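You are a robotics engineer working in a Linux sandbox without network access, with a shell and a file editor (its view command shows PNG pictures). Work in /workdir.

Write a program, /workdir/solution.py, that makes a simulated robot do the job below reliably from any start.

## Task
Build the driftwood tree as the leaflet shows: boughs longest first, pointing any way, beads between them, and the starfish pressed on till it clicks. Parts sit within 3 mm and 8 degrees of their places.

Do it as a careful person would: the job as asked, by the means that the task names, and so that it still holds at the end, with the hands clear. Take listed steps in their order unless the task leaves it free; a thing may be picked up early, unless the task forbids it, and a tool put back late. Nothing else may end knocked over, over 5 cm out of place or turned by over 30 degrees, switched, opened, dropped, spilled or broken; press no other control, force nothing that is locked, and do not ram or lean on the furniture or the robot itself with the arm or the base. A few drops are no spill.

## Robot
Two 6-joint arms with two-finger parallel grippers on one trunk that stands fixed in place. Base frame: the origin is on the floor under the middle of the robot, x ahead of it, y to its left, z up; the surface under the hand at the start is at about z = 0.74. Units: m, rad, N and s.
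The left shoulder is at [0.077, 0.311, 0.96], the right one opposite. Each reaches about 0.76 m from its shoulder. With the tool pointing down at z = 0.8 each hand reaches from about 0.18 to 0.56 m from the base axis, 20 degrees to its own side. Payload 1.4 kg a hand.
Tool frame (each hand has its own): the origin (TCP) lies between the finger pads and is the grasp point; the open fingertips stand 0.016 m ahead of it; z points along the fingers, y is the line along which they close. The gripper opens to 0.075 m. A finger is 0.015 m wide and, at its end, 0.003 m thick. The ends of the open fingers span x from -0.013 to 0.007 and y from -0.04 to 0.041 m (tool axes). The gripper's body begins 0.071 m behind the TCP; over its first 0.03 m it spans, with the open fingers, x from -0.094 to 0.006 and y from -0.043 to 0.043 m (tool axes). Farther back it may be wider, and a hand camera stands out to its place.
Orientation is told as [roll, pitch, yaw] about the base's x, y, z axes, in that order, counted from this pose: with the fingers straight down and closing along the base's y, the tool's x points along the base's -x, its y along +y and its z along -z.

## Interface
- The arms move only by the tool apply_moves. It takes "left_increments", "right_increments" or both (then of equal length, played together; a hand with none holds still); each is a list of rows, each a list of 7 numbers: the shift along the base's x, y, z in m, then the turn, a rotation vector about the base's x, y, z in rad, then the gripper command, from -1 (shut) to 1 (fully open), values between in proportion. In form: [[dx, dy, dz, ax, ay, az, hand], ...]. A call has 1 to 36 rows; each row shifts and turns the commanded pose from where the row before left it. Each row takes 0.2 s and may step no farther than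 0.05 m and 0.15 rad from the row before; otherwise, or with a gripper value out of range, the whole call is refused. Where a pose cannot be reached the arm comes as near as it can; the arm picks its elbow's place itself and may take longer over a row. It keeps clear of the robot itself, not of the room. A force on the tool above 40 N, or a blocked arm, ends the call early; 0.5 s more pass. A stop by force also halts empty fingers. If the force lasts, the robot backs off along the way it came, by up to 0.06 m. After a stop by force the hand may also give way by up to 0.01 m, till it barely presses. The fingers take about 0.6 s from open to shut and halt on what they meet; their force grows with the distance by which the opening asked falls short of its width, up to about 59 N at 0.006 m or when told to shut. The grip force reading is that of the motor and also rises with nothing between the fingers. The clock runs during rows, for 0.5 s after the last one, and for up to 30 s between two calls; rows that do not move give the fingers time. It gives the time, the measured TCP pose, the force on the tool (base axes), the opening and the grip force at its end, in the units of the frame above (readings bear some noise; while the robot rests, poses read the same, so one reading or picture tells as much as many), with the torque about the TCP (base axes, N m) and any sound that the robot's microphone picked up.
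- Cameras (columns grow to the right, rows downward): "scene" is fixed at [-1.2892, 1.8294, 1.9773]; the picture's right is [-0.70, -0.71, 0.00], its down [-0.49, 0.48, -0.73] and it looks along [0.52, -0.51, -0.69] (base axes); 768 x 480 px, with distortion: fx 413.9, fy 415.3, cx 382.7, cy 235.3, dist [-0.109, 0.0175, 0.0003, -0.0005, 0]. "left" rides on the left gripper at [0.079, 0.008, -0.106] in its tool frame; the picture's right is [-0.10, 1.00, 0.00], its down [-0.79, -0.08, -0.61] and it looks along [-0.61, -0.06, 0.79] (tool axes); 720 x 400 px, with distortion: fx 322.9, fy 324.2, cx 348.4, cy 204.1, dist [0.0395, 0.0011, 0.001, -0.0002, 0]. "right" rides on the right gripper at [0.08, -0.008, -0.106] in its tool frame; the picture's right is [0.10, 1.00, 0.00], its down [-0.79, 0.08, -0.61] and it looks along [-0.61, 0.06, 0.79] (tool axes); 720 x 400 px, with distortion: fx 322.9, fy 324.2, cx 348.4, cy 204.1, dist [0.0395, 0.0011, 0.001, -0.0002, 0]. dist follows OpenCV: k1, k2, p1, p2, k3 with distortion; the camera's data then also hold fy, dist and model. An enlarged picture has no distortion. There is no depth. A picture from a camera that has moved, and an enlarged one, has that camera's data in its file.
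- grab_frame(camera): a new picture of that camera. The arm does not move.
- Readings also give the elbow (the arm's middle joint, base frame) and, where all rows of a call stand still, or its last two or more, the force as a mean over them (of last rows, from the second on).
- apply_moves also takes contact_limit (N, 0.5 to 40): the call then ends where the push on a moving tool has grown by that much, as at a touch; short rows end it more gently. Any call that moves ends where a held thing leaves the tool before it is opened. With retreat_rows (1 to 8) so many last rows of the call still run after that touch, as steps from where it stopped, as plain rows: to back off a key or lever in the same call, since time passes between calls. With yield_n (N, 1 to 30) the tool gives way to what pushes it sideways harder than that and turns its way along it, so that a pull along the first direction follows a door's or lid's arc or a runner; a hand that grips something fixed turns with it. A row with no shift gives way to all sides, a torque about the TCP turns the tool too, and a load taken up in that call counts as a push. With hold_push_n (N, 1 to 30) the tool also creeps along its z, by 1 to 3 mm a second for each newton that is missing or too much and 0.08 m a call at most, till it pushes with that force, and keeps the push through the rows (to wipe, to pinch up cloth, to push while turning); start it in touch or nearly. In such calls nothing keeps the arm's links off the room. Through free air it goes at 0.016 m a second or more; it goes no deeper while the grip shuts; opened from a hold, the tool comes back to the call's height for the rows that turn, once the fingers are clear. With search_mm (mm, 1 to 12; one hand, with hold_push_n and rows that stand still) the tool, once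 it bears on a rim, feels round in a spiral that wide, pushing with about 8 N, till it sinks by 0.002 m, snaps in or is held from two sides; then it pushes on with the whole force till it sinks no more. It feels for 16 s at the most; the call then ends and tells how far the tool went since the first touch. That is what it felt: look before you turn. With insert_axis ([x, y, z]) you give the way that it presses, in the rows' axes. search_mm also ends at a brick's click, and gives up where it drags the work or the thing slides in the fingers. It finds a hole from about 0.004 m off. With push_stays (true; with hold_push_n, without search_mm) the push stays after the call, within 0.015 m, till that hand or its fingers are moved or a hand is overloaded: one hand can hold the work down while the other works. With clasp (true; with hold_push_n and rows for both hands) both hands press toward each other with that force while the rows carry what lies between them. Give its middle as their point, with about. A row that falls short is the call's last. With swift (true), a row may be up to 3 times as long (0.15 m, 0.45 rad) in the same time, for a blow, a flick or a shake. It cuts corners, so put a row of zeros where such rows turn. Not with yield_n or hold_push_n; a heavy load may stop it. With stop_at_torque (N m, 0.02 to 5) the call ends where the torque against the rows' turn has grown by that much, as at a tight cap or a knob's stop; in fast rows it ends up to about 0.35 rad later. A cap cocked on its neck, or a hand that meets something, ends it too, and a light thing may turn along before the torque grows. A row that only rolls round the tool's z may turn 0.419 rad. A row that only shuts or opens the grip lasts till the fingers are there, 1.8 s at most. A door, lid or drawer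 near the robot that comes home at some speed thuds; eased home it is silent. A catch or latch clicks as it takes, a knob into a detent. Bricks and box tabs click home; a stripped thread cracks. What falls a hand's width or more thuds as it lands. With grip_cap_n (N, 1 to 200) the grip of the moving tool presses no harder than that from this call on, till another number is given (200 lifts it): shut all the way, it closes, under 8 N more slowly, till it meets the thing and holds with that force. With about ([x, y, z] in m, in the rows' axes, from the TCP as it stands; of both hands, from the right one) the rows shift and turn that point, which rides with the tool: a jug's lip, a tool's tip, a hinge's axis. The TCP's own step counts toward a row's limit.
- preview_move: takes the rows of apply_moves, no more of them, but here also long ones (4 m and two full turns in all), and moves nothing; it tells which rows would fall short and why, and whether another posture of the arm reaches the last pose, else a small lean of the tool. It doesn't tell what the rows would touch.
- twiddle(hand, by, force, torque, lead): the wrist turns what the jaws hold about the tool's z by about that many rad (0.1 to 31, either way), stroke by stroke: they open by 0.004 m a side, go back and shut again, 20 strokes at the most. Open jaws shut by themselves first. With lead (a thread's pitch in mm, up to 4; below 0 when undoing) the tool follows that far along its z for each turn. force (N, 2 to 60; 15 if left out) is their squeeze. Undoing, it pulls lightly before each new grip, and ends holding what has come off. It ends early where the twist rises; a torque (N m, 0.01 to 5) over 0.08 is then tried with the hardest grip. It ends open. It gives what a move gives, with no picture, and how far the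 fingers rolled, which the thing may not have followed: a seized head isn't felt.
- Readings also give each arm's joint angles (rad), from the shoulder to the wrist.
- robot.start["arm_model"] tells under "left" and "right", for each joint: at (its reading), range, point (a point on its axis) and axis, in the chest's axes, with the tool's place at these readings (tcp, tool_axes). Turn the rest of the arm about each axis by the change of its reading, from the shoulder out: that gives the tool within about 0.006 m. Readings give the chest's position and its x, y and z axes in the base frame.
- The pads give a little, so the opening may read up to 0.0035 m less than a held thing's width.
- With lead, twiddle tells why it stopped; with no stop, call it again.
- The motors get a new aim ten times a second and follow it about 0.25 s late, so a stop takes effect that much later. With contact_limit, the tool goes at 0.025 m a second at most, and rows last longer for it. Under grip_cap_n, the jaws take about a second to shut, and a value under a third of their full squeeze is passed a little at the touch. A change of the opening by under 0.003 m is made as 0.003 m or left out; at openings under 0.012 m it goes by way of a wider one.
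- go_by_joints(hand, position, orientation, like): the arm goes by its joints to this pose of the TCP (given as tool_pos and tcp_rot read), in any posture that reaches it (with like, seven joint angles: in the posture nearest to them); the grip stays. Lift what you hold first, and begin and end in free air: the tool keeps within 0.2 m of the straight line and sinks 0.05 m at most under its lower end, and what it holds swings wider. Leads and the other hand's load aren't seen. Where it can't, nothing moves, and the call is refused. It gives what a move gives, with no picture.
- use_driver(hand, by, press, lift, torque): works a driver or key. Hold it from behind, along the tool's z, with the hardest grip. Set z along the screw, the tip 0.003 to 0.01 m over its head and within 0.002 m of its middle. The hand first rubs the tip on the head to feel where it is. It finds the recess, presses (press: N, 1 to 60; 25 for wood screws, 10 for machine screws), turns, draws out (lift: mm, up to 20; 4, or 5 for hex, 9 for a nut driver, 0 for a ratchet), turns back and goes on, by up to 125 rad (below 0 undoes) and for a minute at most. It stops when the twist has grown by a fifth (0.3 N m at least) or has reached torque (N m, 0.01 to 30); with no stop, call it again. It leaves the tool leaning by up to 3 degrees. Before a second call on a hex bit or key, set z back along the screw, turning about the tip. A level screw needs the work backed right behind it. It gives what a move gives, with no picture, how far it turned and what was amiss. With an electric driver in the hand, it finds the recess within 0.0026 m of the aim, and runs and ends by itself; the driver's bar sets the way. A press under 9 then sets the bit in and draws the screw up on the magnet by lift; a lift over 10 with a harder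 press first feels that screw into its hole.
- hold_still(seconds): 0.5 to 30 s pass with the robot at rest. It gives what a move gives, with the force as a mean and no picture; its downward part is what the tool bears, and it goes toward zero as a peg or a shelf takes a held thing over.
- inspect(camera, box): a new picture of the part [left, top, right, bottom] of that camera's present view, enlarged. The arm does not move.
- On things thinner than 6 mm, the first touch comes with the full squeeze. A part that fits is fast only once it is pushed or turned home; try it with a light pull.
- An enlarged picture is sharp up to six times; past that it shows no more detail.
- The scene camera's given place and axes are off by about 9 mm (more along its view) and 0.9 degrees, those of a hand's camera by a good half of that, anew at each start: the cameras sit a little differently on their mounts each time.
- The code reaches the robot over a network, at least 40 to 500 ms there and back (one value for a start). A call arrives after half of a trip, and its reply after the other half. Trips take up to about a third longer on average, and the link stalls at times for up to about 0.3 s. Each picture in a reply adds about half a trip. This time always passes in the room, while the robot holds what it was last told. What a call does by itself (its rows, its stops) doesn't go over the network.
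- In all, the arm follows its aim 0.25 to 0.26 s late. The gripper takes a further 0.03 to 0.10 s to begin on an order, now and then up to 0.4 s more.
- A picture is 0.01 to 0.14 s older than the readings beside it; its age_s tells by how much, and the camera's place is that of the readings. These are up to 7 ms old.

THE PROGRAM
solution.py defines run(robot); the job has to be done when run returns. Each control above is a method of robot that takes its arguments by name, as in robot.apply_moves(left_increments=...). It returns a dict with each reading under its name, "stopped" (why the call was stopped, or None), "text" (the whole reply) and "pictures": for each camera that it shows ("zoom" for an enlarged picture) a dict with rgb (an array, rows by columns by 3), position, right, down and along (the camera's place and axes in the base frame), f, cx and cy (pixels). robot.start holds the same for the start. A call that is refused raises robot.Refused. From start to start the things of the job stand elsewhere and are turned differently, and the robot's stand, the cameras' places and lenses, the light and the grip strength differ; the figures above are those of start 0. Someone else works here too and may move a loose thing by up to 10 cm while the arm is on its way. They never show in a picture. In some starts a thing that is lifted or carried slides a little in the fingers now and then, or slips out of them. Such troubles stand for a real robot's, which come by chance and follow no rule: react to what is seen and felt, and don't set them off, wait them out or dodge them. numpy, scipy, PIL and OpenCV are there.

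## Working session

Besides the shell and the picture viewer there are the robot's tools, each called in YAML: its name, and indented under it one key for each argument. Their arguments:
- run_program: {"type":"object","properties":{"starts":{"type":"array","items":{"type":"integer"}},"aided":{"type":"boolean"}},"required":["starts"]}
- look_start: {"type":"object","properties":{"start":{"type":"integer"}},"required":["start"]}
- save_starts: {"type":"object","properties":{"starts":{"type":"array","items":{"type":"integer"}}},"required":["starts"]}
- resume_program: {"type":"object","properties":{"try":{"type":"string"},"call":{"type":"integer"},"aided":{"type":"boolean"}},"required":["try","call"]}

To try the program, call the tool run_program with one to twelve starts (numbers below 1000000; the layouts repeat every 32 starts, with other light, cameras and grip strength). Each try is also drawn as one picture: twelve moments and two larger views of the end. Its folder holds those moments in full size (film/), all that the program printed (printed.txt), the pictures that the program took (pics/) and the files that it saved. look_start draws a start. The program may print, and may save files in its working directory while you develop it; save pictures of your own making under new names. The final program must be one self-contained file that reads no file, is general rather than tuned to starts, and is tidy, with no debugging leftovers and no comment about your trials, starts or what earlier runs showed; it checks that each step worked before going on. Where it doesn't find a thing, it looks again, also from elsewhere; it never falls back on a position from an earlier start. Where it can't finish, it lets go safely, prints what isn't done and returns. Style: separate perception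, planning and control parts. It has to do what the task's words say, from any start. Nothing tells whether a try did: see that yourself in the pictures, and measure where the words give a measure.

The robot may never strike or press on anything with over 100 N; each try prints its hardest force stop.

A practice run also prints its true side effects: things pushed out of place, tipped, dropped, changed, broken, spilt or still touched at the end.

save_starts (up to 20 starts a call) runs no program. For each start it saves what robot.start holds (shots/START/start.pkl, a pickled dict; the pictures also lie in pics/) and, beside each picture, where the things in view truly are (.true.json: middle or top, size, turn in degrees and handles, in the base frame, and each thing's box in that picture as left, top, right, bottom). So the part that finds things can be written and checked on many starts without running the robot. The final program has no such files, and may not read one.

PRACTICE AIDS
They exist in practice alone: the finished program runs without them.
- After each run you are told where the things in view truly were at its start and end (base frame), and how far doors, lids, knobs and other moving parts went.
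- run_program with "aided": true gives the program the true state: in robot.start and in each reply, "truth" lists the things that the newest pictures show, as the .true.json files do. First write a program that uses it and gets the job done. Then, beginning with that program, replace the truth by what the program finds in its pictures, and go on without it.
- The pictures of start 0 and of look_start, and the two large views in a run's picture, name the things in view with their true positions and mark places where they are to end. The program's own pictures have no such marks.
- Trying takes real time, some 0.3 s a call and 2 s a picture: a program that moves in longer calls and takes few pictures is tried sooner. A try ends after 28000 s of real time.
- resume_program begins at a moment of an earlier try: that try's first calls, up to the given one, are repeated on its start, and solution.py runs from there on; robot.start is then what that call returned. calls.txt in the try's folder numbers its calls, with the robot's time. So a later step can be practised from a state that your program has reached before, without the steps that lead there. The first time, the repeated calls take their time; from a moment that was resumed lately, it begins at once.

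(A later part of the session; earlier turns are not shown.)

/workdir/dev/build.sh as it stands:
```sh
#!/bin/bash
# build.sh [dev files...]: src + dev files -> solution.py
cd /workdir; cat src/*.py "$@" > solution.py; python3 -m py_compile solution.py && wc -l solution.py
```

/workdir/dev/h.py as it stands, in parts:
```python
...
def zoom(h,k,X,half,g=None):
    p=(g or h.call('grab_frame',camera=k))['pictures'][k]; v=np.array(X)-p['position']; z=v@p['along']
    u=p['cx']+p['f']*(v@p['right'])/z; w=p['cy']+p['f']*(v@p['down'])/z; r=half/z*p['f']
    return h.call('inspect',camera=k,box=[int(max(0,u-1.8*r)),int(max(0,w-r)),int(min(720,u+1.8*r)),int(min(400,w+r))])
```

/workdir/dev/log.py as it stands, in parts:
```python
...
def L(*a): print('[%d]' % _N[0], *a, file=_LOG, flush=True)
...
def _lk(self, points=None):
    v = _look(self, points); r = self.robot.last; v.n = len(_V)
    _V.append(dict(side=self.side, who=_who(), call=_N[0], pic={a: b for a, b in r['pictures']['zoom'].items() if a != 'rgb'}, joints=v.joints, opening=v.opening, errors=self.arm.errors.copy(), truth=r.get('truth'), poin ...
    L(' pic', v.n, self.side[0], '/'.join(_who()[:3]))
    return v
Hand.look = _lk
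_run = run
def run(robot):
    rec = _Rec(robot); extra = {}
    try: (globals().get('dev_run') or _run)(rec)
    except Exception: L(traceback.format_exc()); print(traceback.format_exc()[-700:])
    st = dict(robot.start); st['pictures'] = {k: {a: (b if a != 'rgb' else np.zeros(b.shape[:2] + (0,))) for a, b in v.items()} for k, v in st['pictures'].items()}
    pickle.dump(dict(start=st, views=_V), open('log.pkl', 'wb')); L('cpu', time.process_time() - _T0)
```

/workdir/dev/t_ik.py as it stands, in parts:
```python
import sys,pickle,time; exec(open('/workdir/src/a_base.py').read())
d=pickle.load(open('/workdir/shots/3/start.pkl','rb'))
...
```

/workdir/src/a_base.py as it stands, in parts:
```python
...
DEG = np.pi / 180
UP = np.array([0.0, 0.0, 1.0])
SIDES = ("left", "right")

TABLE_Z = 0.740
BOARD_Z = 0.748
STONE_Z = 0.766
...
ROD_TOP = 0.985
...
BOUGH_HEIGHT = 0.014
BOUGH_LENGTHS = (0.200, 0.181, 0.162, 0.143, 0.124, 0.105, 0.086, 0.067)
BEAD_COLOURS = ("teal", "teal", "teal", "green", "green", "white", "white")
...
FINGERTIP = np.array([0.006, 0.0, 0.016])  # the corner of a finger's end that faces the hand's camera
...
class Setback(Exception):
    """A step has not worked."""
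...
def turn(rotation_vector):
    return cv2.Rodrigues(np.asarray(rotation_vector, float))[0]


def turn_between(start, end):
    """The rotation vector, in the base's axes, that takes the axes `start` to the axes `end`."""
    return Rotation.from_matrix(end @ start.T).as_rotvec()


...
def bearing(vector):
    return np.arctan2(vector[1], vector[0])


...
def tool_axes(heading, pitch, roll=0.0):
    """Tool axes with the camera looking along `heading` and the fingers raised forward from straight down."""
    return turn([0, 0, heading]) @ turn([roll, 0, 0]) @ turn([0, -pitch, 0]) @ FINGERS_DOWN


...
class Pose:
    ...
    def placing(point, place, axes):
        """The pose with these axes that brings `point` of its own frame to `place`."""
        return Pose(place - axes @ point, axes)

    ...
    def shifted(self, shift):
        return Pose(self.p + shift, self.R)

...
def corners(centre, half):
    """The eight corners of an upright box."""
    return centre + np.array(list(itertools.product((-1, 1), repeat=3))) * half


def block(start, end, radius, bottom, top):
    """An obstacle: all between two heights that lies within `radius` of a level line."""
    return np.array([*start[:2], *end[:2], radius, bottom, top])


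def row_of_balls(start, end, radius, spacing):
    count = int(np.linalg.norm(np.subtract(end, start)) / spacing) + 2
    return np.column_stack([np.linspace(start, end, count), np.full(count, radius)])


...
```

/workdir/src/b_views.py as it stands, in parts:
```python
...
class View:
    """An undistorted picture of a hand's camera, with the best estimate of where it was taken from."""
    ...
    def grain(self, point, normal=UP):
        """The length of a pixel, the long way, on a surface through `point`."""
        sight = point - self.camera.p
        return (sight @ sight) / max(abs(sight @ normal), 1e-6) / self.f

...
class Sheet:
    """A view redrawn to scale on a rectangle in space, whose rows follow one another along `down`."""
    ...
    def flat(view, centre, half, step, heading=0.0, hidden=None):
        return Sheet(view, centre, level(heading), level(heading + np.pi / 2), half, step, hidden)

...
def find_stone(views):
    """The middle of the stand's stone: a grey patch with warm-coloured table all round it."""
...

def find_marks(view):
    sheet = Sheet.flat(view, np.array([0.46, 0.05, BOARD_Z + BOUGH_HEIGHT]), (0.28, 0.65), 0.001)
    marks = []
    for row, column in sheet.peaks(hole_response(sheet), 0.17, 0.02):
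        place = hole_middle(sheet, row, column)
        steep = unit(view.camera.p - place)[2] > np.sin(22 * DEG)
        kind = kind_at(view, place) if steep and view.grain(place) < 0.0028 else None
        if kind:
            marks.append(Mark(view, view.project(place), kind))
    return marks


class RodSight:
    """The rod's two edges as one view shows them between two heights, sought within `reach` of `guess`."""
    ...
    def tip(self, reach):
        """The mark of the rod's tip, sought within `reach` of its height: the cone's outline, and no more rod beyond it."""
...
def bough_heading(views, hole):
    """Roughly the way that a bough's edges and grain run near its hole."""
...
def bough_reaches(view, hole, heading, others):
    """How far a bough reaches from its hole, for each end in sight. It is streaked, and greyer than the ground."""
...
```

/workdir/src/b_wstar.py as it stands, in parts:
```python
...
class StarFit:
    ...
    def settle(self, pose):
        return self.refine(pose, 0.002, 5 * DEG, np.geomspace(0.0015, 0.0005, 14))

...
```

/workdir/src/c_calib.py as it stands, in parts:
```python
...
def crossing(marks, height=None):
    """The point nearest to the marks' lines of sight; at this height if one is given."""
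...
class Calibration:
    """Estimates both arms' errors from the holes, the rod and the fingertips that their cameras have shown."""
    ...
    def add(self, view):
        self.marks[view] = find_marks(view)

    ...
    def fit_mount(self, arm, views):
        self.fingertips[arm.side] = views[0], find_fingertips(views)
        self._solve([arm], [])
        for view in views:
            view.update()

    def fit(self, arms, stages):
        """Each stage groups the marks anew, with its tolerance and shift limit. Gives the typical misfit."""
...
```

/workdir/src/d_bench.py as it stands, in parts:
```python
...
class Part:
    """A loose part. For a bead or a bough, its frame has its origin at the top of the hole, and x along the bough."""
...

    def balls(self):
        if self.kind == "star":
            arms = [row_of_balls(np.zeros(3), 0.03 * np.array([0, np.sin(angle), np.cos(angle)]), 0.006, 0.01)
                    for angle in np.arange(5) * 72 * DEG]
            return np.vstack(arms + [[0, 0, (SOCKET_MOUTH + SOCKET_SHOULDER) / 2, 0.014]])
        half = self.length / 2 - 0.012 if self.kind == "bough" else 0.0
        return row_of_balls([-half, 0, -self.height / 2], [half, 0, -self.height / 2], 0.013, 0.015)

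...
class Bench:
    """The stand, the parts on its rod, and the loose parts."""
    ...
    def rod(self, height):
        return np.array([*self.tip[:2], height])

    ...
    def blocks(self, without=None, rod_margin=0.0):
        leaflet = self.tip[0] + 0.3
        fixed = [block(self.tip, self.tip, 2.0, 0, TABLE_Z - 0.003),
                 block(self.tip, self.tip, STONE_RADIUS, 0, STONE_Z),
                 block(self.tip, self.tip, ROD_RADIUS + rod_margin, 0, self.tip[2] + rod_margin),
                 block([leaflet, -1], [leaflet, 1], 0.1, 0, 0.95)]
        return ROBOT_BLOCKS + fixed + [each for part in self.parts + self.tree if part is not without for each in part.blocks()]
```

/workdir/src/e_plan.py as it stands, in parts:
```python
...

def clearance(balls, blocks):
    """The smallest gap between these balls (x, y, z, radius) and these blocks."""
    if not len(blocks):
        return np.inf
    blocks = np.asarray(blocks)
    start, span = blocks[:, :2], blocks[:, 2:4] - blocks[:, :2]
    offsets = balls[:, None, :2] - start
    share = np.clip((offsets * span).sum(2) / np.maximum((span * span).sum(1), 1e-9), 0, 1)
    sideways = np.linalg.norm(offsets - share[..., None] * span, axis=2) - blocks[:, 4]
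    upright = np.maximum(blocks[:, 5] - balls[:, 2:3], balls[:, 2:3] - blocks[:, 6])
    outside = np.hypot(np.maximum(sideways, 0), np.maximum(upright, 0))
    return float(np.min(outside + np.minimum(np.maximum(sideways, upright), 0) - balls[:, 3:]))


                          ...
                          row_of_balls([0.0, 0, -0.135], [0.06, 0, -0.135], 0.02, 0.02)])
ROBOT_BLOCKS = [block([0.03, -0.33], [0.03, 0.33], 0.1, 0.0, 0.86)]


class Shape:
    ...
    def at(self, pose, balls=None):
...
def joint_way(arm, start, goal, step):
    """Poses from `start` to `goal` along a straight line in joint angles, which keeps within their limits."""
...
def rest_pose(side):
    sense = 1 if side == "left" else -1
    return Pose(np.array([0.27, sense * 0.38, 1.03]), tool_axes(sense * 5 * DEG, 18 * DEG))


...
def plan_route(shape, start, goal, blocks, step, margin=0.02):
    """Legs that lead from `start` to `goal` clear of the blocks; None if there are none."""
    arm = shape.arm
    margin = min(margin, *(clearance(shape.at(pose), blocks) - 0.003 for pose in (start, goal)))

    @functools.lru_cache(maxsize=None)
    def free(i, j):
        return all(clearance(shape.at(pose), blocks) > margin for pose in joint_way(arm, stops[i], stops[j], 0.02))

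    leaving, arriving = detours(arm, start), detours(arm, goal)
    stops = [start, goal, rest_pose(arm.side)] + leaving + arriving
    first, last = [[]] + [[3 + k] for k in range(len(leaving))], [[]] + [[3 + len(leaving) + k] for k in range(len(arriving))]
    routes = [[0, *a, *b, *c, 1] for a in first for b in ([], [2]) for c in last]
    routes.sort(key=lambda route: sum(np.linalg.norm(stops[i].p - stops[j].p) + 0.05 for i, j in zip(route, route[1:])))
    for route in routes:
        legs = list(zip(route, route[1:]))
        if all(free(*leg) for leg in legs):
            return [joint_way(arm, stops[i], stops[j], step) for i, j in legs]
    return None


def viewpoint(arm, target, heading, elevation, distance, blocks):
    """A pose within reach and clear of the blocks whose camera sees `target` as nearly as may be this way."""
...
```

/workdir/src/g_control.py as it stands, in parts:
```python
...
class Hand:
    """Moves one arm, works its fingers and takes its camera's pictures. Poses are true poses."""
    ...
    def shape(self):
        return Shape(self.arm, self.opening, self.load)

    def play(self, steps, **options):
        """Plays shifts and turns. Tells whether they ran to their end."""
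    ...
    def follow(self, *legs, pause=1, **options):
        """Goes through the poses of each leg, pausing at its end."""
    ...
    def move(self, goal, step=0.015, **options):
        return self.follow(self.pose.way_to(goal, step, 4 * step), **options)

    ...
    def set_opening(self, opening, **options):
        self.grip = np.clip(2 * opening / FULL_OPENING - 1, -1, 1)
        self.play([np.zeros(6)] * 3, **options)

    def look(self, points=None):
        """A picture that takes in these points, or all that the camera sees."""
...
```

```bash
cd /workdir && python3 - <<'E'
p='src/e_plan.py'; s=open(p).read()
s=s.replace('''def clearance(balls, blocks):
    """The smallest gap between these balls (x, y, z, radius) and these blocks."""
    if not len(blocks):
        return np.inf
    blocks''','''def gaps(balls, blocks):
    """For each block, its smallest gap to these balls (x, y, z, radius)."""
    blocks''')
s=s.replace('''    return float(np.min(outside + np.minimum(np.maximum(sideways, upright), 0) - balls[:, 3:]))
''','''    return np.min(outside + np.minimum(np.maximum(sideways, upright), 0) - balls[:, 3:], 0)


def clearance(balls, blocks):
    return gaps(balls, blocks).min()
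''')
s=s.replace('''    margin = min(margin, *(clearance(shape.at(pose), blocks) - 0.003 for pose in (start, goal)))
''','''    margins = np.minimum(np.min([gaps(shape.at(pose), blocks) for pose in (start, goal)], 0) - 0.004, margin)
''')
s=s.replace('''all(clearance(shape.at(pose), blocks) > margin for pose''','''all(np.all(gaps(shape.at(pose), blocks) > margins) for pose''')
s=s.replace('''ROBOT_BLOCKS = [block([0.03, -0.33], [0.03, 0.33], 0.1, 0.0, 0.86)]
''','')
open(p,'w').write(s)

p='src/b_views.py'; s=open(p).read()
s=s.replace('''def find_marks(view):
    sheet = Sheet.flat(view, np.array([0.46, 0.05, BOARD_Z + BOUGH_HEIGHT]), (0.28, 0.65), 0.001)
''','''def find_marks(view, centre=WORK_MIDDLE, half=WORK_HALF):
    sheet = Sheet.flat(view, np.array([*centre[:2], BOARD_Z + BOUGH_HEIGHT]), half, 0.001)
''')
open(p,'w').write(s)
p='src/a_base.py'; s=open(p).read()
s=s.replace('''TABLE_Z = 0.740
''','''WORK_MIDDLE = np.array([0.46, 0.05, 0.75])  # the part of the table that the hands can reach
WORK_HALF = (0.28, 0.65)
TABLE_Z = 0.740
''')
open(p,'w').write(s)

p='src/d_bench.py'; s=open(p).read()
s=s.replace('''        return ROBOT_BLOCKS + fixed + [each''','''        return fixed + [each''')
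s=s.replace('''        fixed = [block(self.tip, self.tip, 2.0''','''        fixed = [block([0.03, -0.33], [0.03, 0.33], 0.1, 0.0, 0.86),
                 block(self.tip, self.tip, 2.0''')
s=s.replace('''    def balls(self):
''','''    def miss(self, mark):
        """How far a mark's line of sight passes from this part's hole."""
        return np.linalg.norm(np.cross(mark.view.rays(mark.pixel), self.pose.p - mark.view.camera.p))

    @property
    def certain(self):
        """Whether its marks cross at a good angle."""
        rays = np.array([mark.view.rays(mark.pixel) for mark in self.marks]).reshape(-1, 3)
        return len(rays) > 1 and (rays @ rays.T).min() < np.cos(12 * DEG)

    def locate(self):
        """Sets the part where its marks cross."""
        if self.certain:
            self.floor = crossing(self.marks)[2] - self.height
            usual = min((TABLE_Z, BOARD_Z), key=lambda height: abs(height - self.floor))
            self.floor = usual if abs(usual - self.floor) < 0.0042 else self.floor
        place = crossing(self.marks, self.floor + self.height)
        heading = bough_heading([mark.view for mark in self.marks], place) if self.kind == "bough" else 0.0
        self.pose = Pose(place, turn(UP * heading))

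    def balls(self):
''')
s+='''
    def _on_stand(self, mark):
        axis = row_of_balls(self.rod(STONE_Z - 0.005), self.rod(self.seat + 0.005), 0, 0.005)[:, :3]
        return np.linalg.norm(np.cross(mark.view.rays(mark.pixel), axis - mark.view.camera.p), axis=1).min() < 0.015

    def note(self, view, marks):
        """Takes in what a view shows, and gives the parts that it shows."""
        shown = []
        for mark in marks:
            if self._on_stand(mark):
                continue
            alike = [part for part in self.parts if part.kind == mark.kind and part not in shown and part.miss(mark) < 0.012]
            part = min(alike, key=lambda each: each.miss(mark), default=None)
            if part is None:
                part = Part(mark.kind, Pose(mark.place(), np.eye(3)))
                self.parts.append(part)
            part.marks.append(mark)
            part.locate()
            shown.append(part)
        beads = [part.pose.p for part in self.parts if part.kind in BEAD_COLOURS]
        for part in shown:
            if part.kind == "bough" and view.grain(part.pose.p) < 0.002:
                part.reaches += bough_reaches(view, part.pose.p, bearing(part.pose.R[:, 0]), beads)
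        return shown

    def sort_boughs(self):
        """Gives each bough the length, of those that are still wanted, that suits its measured reaches."""
        boughs = [part for part in self.parts if part.kind == "bough" and part.reaches]
        lengths = np.array(BOUGH_LENGTHS[sum(part.kind == "bough" for part in self.tree):])
        misfits = np.array([np.minimum(abs(2 * np.array(part.reaches)[:, None] - lengths), 0.025).sum(0) - 0.02 * len(part.reaches)
                            for part in boughs]).reshape(len(boughs), len(lengths))
        for part in boughs:
            part.length = 2 * np.median(part.reaches)
        pairs = {lengths[j]: boughs[i] for i, j in zip(*optimize.linear_sum_assignment(misfits)) if misfits[i, j] < 0}
        for length, part in pairs.items():
            part.length = length
        return pairs
'''
open(p,'w').write(s)
E
cat > src/h_job.py <<'E'


# ======================================================================================
# The job
# ======================================================================================

def outward(side):
    return 1 if side == "left" else -1


class Builder:
    def __init__(self, robot):
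        self.robot = robot
        self.hands = {side: Hand(robot, side) for side in SIDES}
        self.bench = None

    def other(self, hand):
        return self.hands["left" if hand.side == "right" else "right"]

    # ---- getting about ----

    def go(self, hand, goal, without=None, pause=2):
        """Takes a hand through free air; the other one makes room if it has to."""
        other, step = self.other(hand), 0.025 if hand.load else 0.04
        for parked in (False, True):
            blocks = other.shape.blocks(other.pose, 0.02)
            if parked or clearance(hand.shape.at(goal), blocks) > 0.03:
                legs = plan_route(hand.shape, hand.pose, goal, blocks + self.bench.blocks(without, 0.02), step)
                if legs:
                    if not hand.follow(*legs, pause=pause):
                        raise Setback(f"the {hand.side} arm was stopped: {hand.reply['stopped']}")
                    return
            if not parked and np.linalg.norm(other.pose.p - rest_pose(other.side).p) > 0.02:
                self.park(other)
        raise Setback(f"the {hand.side} hand has no free way")

    def park(self, hand):
        blocks = self.other(hand).shape.blocks(self.other(hand).pose, 0.02) + self.bench.blocks(rod_margin=0.02)
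        legs = plan_route(hand.shape, hand.pose, rest_pose(hand.side), blocks, 0.04)
        if not legs or not hand.follow(*legs):
            raise Setback(f"the {hand.side} hand cannot make room")

    def look_at(self, hand, target, half, heading, elevation, distance):
        pose = viewpoint(hand.arm, target, heading, elevation, distance, self.bench.blocks(rod_margin=0.02))
        if pose is None:
            return None
        self.go(hand, pose)
        return hand.look(corners(target, half))

    # ---- the first survey ----

    def survey(self):
        """Looks over the table with both hands, and learns the arms' errors from what they see."""
        calibration, overviews = Calibration([hand.arm for hand in self.hands.values()]), []
        for hand in self.hands.values():
            sense, views = outward(hand.side), []
            for x, y, z, heading, pitch in ((0.25, 0.33, 1.02, 22, 6), (0.25, 0.22, 1.02, 0, 4), (0.28, 0.25, 1.05, -28, 14),
                                            (0.31, 0.3, 1.05, -4, 24), (0.27, 0.38, 1.03, 5, 12)):
                goal = Pose(np.array([x, sense * y, z]), tool_axes(sense * heading * DEG, pitch * DEG))
                hand.follow(joint_way(hand.arm, hand.pose, goal, 0.04), pause=2)
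                views.append(hand.look())
            calibration.fit_mount(hand.arm, views)
            for view in views:
                calibration.add(view)
            overviews += views
        stone = find_stone(overviews)
        if stone is None:
            raise Setback("the stand is not to be seen")
        self.bench = Bench(np.array([*stone[:2], ROD_TOP]))
        for hand in self.hands.values():
            self.survey_side(hand, calibration, overviews)
        calibration.fit(calibration.arms, ((0.014, 0.06), (0.006, 0.0)))
        if len(calibration.rod_tips) < 2:
            raise Setback("the rod is not to be seen")
        self.bench.tip = crossing(calibration.rod_tips)
        for view, marks in sorted(calibration.marks.items(), key=lambda item: -item[0].f):
            self.bench.note(view, marks)
        self.bench.parts = [part for part in self.bench.parts if not part.certain or part.floor in (TABLE_Z, BOARD_Z)]
        self.views = list(calibration.marks)

    def survey_side(self, hand, calibration, overviews):
        sense, stand = outward(hand.side), self.bench.tip
        places = [mark.place() for view in overviews for mark in calibration.marks[view] if sense * (mark.place() - stand)[1] > 0]
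        middle = np.median(places, 0) if places else np.array([stand[0], stand[1] + sense * 0.22, BOARD_Z])
        for x, y, heading, elevation, distance in ((-0.05, 0, 0, 70, 0.29), (0.03, 0.04, -25, 52, 0.27), (0.06, 0, 0, 50, 0.24),
                                                   (0.03, -0.03, 28, 50, 0.27), (-0.02, 0, 0, 30, 0.22), (-0.07, -0.1, -35, 50, 0.27)):
            view = self.look_at(hand, middle + [x, sense * y, 0], [0.12, 0.16, 0.005], sense * heading * DEG, elevation * DEG, distance)
            if view:
                calibration.add(view)
        calibration.fit([hand.arm], ((0.014, 0.06), (0.008, 0.02)))
        stand = find_stone([view for view in calibration.marks if view.arm is hand.arm])
        stand = self.bench.tip if stand is None else np.array([*stand[:2], ROD_TOP])
        for heading, elevation, distance in ((-40, 28, 0.22), (-75, 22, 0.24)):
            view = self.look_at(hand, stand - UP * 0.02, [0.04, 0.04, 0.04], sense * heading * DEG, elevation * DEG, distance)
            sight = view and RodSight(view, stand, ROD_TOP - 0.055, ROD_TOP - 0.015, 0.035)
            if sight and sight.found:
                calibration.rod_tips.append(sight.tip(0.015))
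        calibration.fit([hand.arm], ((0.008, 0.0),))
        self.park(hand)
E
sed -n 1,30p dev/t10.py
```

```text
exec(open('/workdir/dev/ld.py').read())
import copy
RUNS=['010_start0']+['011_start%d'%s for s in (2,3,5,6,9,11,14,16,17)]; ims=[]; out={}
for run in RUNS:
    d,arms,V=runload(run,False); cal=Calibration(list(arms.values())); W={k:[v for v in V if v.side==k] for k in SIDES}; o=[]
    for k in SIDES:
        cal.fit_mount(arms[k],W[k][:5])
        for v in W[k]: v.update()
        for v in W[k][:11]: cal.add(v)
        m=cal.fit([arms[k]],((0.014,0.06),(0.008,0.02)))
        for v in W[k]: v.update()
        stone=find_stone([v for v in W[k] if v.n<10 or 1][:11])
        for v in W[k][11:]:
            r=RodSight(v,stone,0.93,0.97,0.025); sh=r.tip(0.025); cal.rod_tips.append(sh); o.append('%+.0f'%((v.on_plane(sh.pixel,stone,r.sight)[2]-ROD_TOP)*1e3))
            im=bgr(v).copy(); dot(im,sh.pixel,r=2)
            x,y=np.clip(sh.pixel.astype(int),[30,70],[690,379]); ims.append(im[y-70:y+20,x-30:x+30])
        cal.fit([arms[k]],((0.008,0.0),))
    m=cal.fit(cal.arms,((0.014,0.06),(0.006,0.0)))
    print(run,o,'%.2f'%m,len(cal.groups),crossing(cal.rod_tips),[len({x.view.arm for x in g}) for g in cal.groups].count(2))
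    for v in V: v.rgb=np.zeros(v.rgb.shape[:2]+(0,),np.uint8)
    out[run]=(d['start']['truth'],cal)
pickle.dump(out,open('/workdir/dev/cals.pkl','wb'))
mont(ims,14,'/workdir/pics/a.png',2)
```

```bash
cd /workdir && python3 - <<'E'
p='dev/log.py'; s=open(p).read()
s=s.replace('''_run = run
''','''import types
_m = types.ModuleType('sol'); sys.modules['sol'] = _m
for _k, _v in list(globals().items()):
    if isinstance(_v, type) and _v.__module__ == Pose.__module__ and _v is not Pose: _v.__module__ = 'sol'; setattr(_m, _k, _v)
Pose.__module__ = 'sol'; _m.Pose = Pose
class _P(pickle.Pickler):
    def persistent_id(s, o): return 'robot' if isinstance(o, _Rec) else None
def save(b):
    v = b.views; b.views = v[-12:]
    with open('state_%d.pkl' % _N[0], 'wb') as f: _P(f).dump(b)
    b.views = v; L('saved', _N[0])
def load(robot, path):
    u = pickle.Unpickler(open(path, 'rb')); u.persistent_load = lambda k: robot
    _N[0] = int(path.rsplit('_', 1)[1][:-4]); b = u.load(); robot.last = robot.start
    return b
def inventory(b):
    L('tip', b.bench.tip)
    for p in b.bench.parts: L('  ', p.kind, p.pose.p, '%.0f' % (bearing(p.pose.R[:, 0]) / DEG), 'floor %.4f' % p.floor, len(p.marks), '%.3f' % p.length, (np.array(p.reaches) * 2e3).round())
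_run = globals().get('run')
''')
s=s.replace("st['pictures'] = {k: {a: (b if a != 'rgb' else np.zeros(b.shape[:2] + (0,))) for a, b in v.items()} for k, v in st['pictures'].items()}","st['pictures'] = {k: {a: (b if a != 'rgb' else np.zeros(b.shape[:2] + (0,))) for a, b in v.items()} for k, v in st.get('pictures', {}).items()}")
s=s.replace("errors=self.arm.errors.copy(),","errors=self.arm.errors.copy(), arm=self.arm,")
open(p,'w').write(s)
p='dev/ld.py'; s=open(p).read()
s+='''
import types
_m = types.ModuleType('sol'); sys.modules['sol'] = _m
for _k, _v in list(globals().items()):
    if isinstance(_v, type): setattr(_m, _k, _v)
def views(run):
    """views of a run, with the errors as they were at the end"""
    run=run if '/' in run else '/workdir/runs/'+run
    d=pickle.load(open(run+'/log.pkl','rb')); files=sorted(glob.glob(run+'/pics/*zoom.png'),key=lambda f:int(os.path.basename(f).split('_')[0]))[-len(d['views']):]; V=[]
    for i,(f,v) in enumerate(zip(files,d['views'])):
        w=View(dict(v['pic'],rgb=cv2.imread(f)[...,::-1].copy()),v['arm'],v['joints'],v['opening']); w.n=i
        for k in v:
            if k not in ('pic','arm','joints','opening'): setattr(w,k,v[k])
        V.append(w)
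    return V
def state(path):
    u = pickle.Unpickler(open(path if path[0]=='/' else '/workdir/runs/'+path, 'rb')); u.persistent_load = lambda k: None
    return u.load()
'''
open(p,'w').write(s)
E
cat > dev/e6.py <<'E'

def dev_run(robot):
    b=Builder(robot); b.survey(); b.bench.sort_boughs(); inventory(b); save(b)
E
dev/build.sh dev/e6.py dev/log.py
```

```text
1341 solution.py
```

run_program:
  starts: [0]

```text
start 0: the program ran to its end; ended at 73 s after 54 calls; force stops 0; side effects: none; picture: runs/012_start0/film.png
truly, at the start (base frame, m): driftwood bough middle [0.532, -0.185, 0.755], turned 5.0 degrees; teal glass bead middle [0.513, 0.291, 0.754], turned -92.0 degrees; driftwood bough middle [0.524, 0.464, 0.755], turned -4.0 degrees; teal glass bead middle [0.454, -0.132, 0.754], turned -87.0 degrees; driftwood bough middle [0.547, 0.348, 0.755], turned -1.0 degrees; teal glass bead middle [0.432, 0.41, 0.754], turned -92.0 degrees; driftwood bough middle [0.562, -0.068, 0.755], turned 5.0 degrees; green glass bead middle [0.441, -0.075, 0.754], turned -87.0 degrees; driftwood bough middle [0.574, -0.125, 0.755], turned 1.0 degrees; green glass bead middle [0.426, 0.352, 0.754], turned -92.0 degrees; driftwood bough middle [0.577, 0.404, 0.755], turned -1.0 degrees; white glass bead middle [0.487, 0.408, 0.754], turned -92.0 degrees; driftwood bough middle [0.585, -0.009, 0.755], turned 5.0 degrees; white glass bead middle [0.459, 0.289, 0.754], turned -12.0 degrees; driftwood bough middle [0.59, 0.288, 0.755], turned -4.0 degrees; starfish topper middle [0.43, -0.014, 0.756], turned -100.0 degrees
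truly, at the end (base frame, m): driftwood bough middle [0.532, -0.185, 0.755], turned 5.0 degrees; driftwood bough middle [0.524, 0.464, 0.755], turned -4.0 degrees; teal glass bead middle [0.454, -0.132, 0.754], turned -87.0 degrees; driftwood bough middle [0.547, 0.348, 0.755], turned -1.0 degrees; teal glass bead middle [0.432, 0.41, 0.754], turned -92.0 degrees; driftwood bough middle [0.562, -0.068, 0.755], turned 5.0 degrees; green glass bead middle [0.441, -0.075, 0.754], turned -87.0 degrees; driftwood bough middle [0.574, -0.125, 0.755], turned 1.0 degrees; green glass bead middle [0.426, 0.352, 0.754], turned -92.0 degrees; driftwood bough middle [0.577, 0.404, 0.755], turned -1.0 degrees; white glass bead middle [0.487, 0.408, 0.754], turned -92.0 degrees; driftwood bough middle [0.585, -0.009, 0.755], turned 5.0 degrees; driftwood bough middle [0.59, 0.288, 0.755], turned -4.0 degrees; starfish topper middle [0.43, -0.014, 0.756], turned -100.0 degrees; left driftwood board middle [0.521, 0.377, 0.744], turned -92.0 degrees; stone tree stand middle [0.508, 0.145, 0.862], turned -90.0 degrees
```

```bash
cd /workdir && tail -24 runs/012_start0/log.txt | cut -c1-220; ls -la runs/012_start0
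```

```text
[51]  pic 24 r look_at/survey_side/survey
[52]  mv r 8 go/look_at/survey_side d [ 21.6 -48.4   1.4] p [0.4819, 0.051, 1.032] F [0.3, -0.3, 1.4] w 0.075 0.1
[53]  pic 25 r look_at/survey_side/survey
[54]  mv r 15 park/survey_side/survey d [-216.1 -427.    -4.5] p [0.2666, -0.3762, 1.0305] F [-0.1, 0.7, -1.2] w 0.075 0.1
[54] tip [0.503  0.1552 0.9841]
[54]    green [0.4131 0.3623 0.76  ] 0 floor 0.7480 7 0.200 []
[54]    green [ 0.4398 -0.0666  0.76  ] 0 floor 0.7480 10 0.200 []
[54]    teal [ 0.4542 -0.1238  0.76  ] 0 floor 0.7480 9 0.200 []
[54]    white [0.4481 0.3    0.76  ] 0 floor 0.7480 10 0.200 []
[54]    bough [ 0.56   -0.0575  0.762 ] 7 floor 0.7480 9 0.143 [139. 148. 141. 147. 139. 147. 141. 139.]
[54]    bough [ 0.5734 -0.1141  0.762 ] 1 floor 0.7480 9 0.124 [121. 131. 121. 126. 119. 128. 121. 128. 121.]
[54]    bough [0.5812 0.0029 0.762 ] 4 floor 0.7480 3 0.086 [83. 90. 83. 91.]
[54]    bough [0.5917 0.2695 0.762 ] 47 floor 0.7480 1 0.200 []
[54]    white [0.4735 0.4203 0.76  ] 0 floor 0.7480 9 0.200 []
[54]    teal [0.5031 0.3023 0.76  ] 0 floor 0.7480 10 0.200 []
[54]    bough [0.5362 0.3612 0.762 ] -1 floor 0.7480 11 0.162 [163. 171. 159. 166. 167. 168. 161. 162. 165. 151. 182.]
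[54]    teal [0.4176 0.421  0.76  ] 0 floor 0.7480 8 0.200 []
[54]    bough [0.5098 0.4791 0.762 ] -4 floor 0.7480 8 0.181 [186. 181. 187. 181.]
[54]    bough [0.5654 0.4198 0.762 ] -1 floor 0.7480 7 0.105 [ 99. 111. 101. 106. 109.]
[54]    bough [0.5816 0.302  0.762 ] -7 floor 0.7480 7 0.067 [65. 74. 69. 76. 65. 74. 67. 76.]
[54]    bough [ 0.5332 -0.1757  0.762 ] 6 floor 0.7480 9 0.200 [193. 195. 193.]
[54]    bough [0.2367 0.1386 0.762 ] 89 floor 0.7480 1 0.200 []
[54] saved 54
[54] cpu 7.995838796
total 20128
drwxr-xr-x  4 agent agent     4096 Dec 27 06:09 .
drwxr-xr-x 34 agent agent     4096 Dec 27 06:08 ..
-rw-r--r--  1 agent agent     1067 Jan  1  1970 calls.txt
drwxr-xr-x  2 agent agent     4096 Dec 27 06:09 film
-rw-r--r--  1 agent agent  1478286 Jan  1  1970 film.png
-rw-r--r--  1 agent agent    28793 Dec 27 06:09 log.pkl
-rw-r--r--  1 agent agent     5623 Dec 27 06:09 log.txt
drwxr-xr-x  2 agent agent     4096 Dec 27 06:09 pics
-rw-r--r--  1 agent agent        0 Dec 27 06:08 printed.txt
-rw-r--r--  1 agent agent    67349 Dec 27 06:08 solution.py
-rw-r--r--  1 agent agent 19000987 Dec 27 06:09 state_54.pkl
```

```bash
cd /workdir && cat > dev/e7.py <<'E'

def dev_run(robot):
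    b=load(robot,'/workdir/runs/012_start0/state_54.pkl'); R=[]
    for side,spot,hd,th in (('left',[0.40,0.19,TABLE_Z],-18,37),('right',[0.40,-0.29,TABLE_Z],0,37),('right',[0.40,-0.29,TABLE_Z],0,2)):
        h=b.hands[side]; h.set_opening(0.03)
        g=Pose.placing(FINGERTIP,np.array(spot),tool_axes(hd*DEG,th*DEG))
        b.go(h,g.shifted(UP*0.06)); h.move(g.shifted(UP*0.015)); h.settle(g.shifted(UP*0.015),0.001); h.move(g.shifted(UP*0.006),0.005)
        c=h.pose@FINGERTIP; z=c[2]; rows=[]
        for dz in [1]*12+[2.5]*4+[5]*3+[-5]*3+[-2.5]*4+[-2]*6:
            h.play([np.array([0,0,-dz*1e-3,0,0,0]),np.zeros(6),np.zeros(6)]); z-=dz*1e-3
            p=h.pose@FINGERTIP; rows.append((z,h.reading,h.joints,h.force,h.reply[side+'_torque']))
            L('T',side,'cmd %.1f'%((z-TABLE_Z)*1e3),((p-np.r_[c[:2],TABLE_Z])*1e3).round(1),h.force,(turn_between(g.R,h.pose.R)/DEG).round(1))
        R.append((side,rows)); h.move(g.shifted(UP*0.06)); b.park(h)
    pickle.dump(R,open('touch.pkl','wb'))
E
dev/build.sh dev/e7.py dev/log.py
```

```text
1352 solution.py
```

resume_program:
  try: "012_start0"
  call: 54

```text
start 0: the program ran to its end; ended at 230 s after 117 calls; force stops 2, the hardest at 45 N; side effects: none; picture: runs/013_start0/film.png
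truly, at the start (base frame, m): driftwood bough middle [0.532, -0.185, 0.755], turned 5.0 degrees; teal glass bead middle [0.513, 0.291, 0.754], turned -92.0 degrees; driftwood bough middle [0.524, 0.464, 0.755], turned -4.0 degrees; teal glass bead middle [0.454, -0.132, 0.754], turned -87.0 degrees; driftwood bough middle [0.547, 0.348, 0.755], turned -1.0 degrees; teal glass bead middle [0.432, 0.41, 0.754], turned -92.0 degrees; driftwood bough middle [0.562, -0.068, 0.755], turned 5.0 degrees; green glass bead middle [0.441, -0.075, 0.754], turned -87.0 degrees; driftwood bough middle [0.574, -0.125, 0.755], turned 1.0 degrees; green glass bead middle [0.426, 0.352, 0.754], turned -92.0 degrees; driftwood bough middle [0.577, 0.404, 0.755], turned -1.0 degrees; white glass bead middle [0.487, 0.408, 0.754], turned -92.0 degrees; driftwood bough middle [0.585, -0.009, 0.755], turned 5.0 degrees; white glass bead middle [0.459, 0.289, 0.754], turned -12.0 degrees; driftwood bough middle [0.59, 0.288, 0.755], turned -4.0 degrees; starfish topper middle [0.43, -0.014, 0.756], turned -100.0 degrees
truly, at the end (base frame, m): driftwood bough middle [0.532, -0.185, 0.755], turned 5.0 degrees; driftwood bough middle [0.524, 0.464, 0.755], turned -4.0 degrees; teal glass bead middle [0.454, -0.132, 0.754], turned -87.0 degrees; driftwood bough middle [0.547, 0.348, 0.755], turned -1.0 degrees; teal glass bead middle [0.432, 0.41, 0.754], turned -92.0 degrees; driftwood bough middle [0.562, -0.068, 0.755], turned 5.0 degrees; green glass bead middle [0.441, -0.075, 0.754], turned -87.0 degrees; driftwood bough middle [0.574, -0.125, 0.755], turned 1.0 degrees; green glass bead middle [0.426, 0.352, 0.754], turned -92.0 degrees; driftwood bough middle [0.577, 0.404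, 0.755], turned -1.0 degrees; white glass bead middle [0.487, 0.408, 0.754], turned -92.0 degrees; driftwood bough middle [0.585, -0.009, 0.755], turned 5.0 degrees; driftwood bough middle [0.59, 0.288, 0.755], turned -4.0 degrees; starfish topper middle [0.43, -0.014, 0.756], turned -100.0 degrees; left driftwood board middle [0.521, 0.377, 0.744], turned -92.0 degrees; stone tree stand middle [0.508, 0.145, 0.862], turned -90.0 degrees
```

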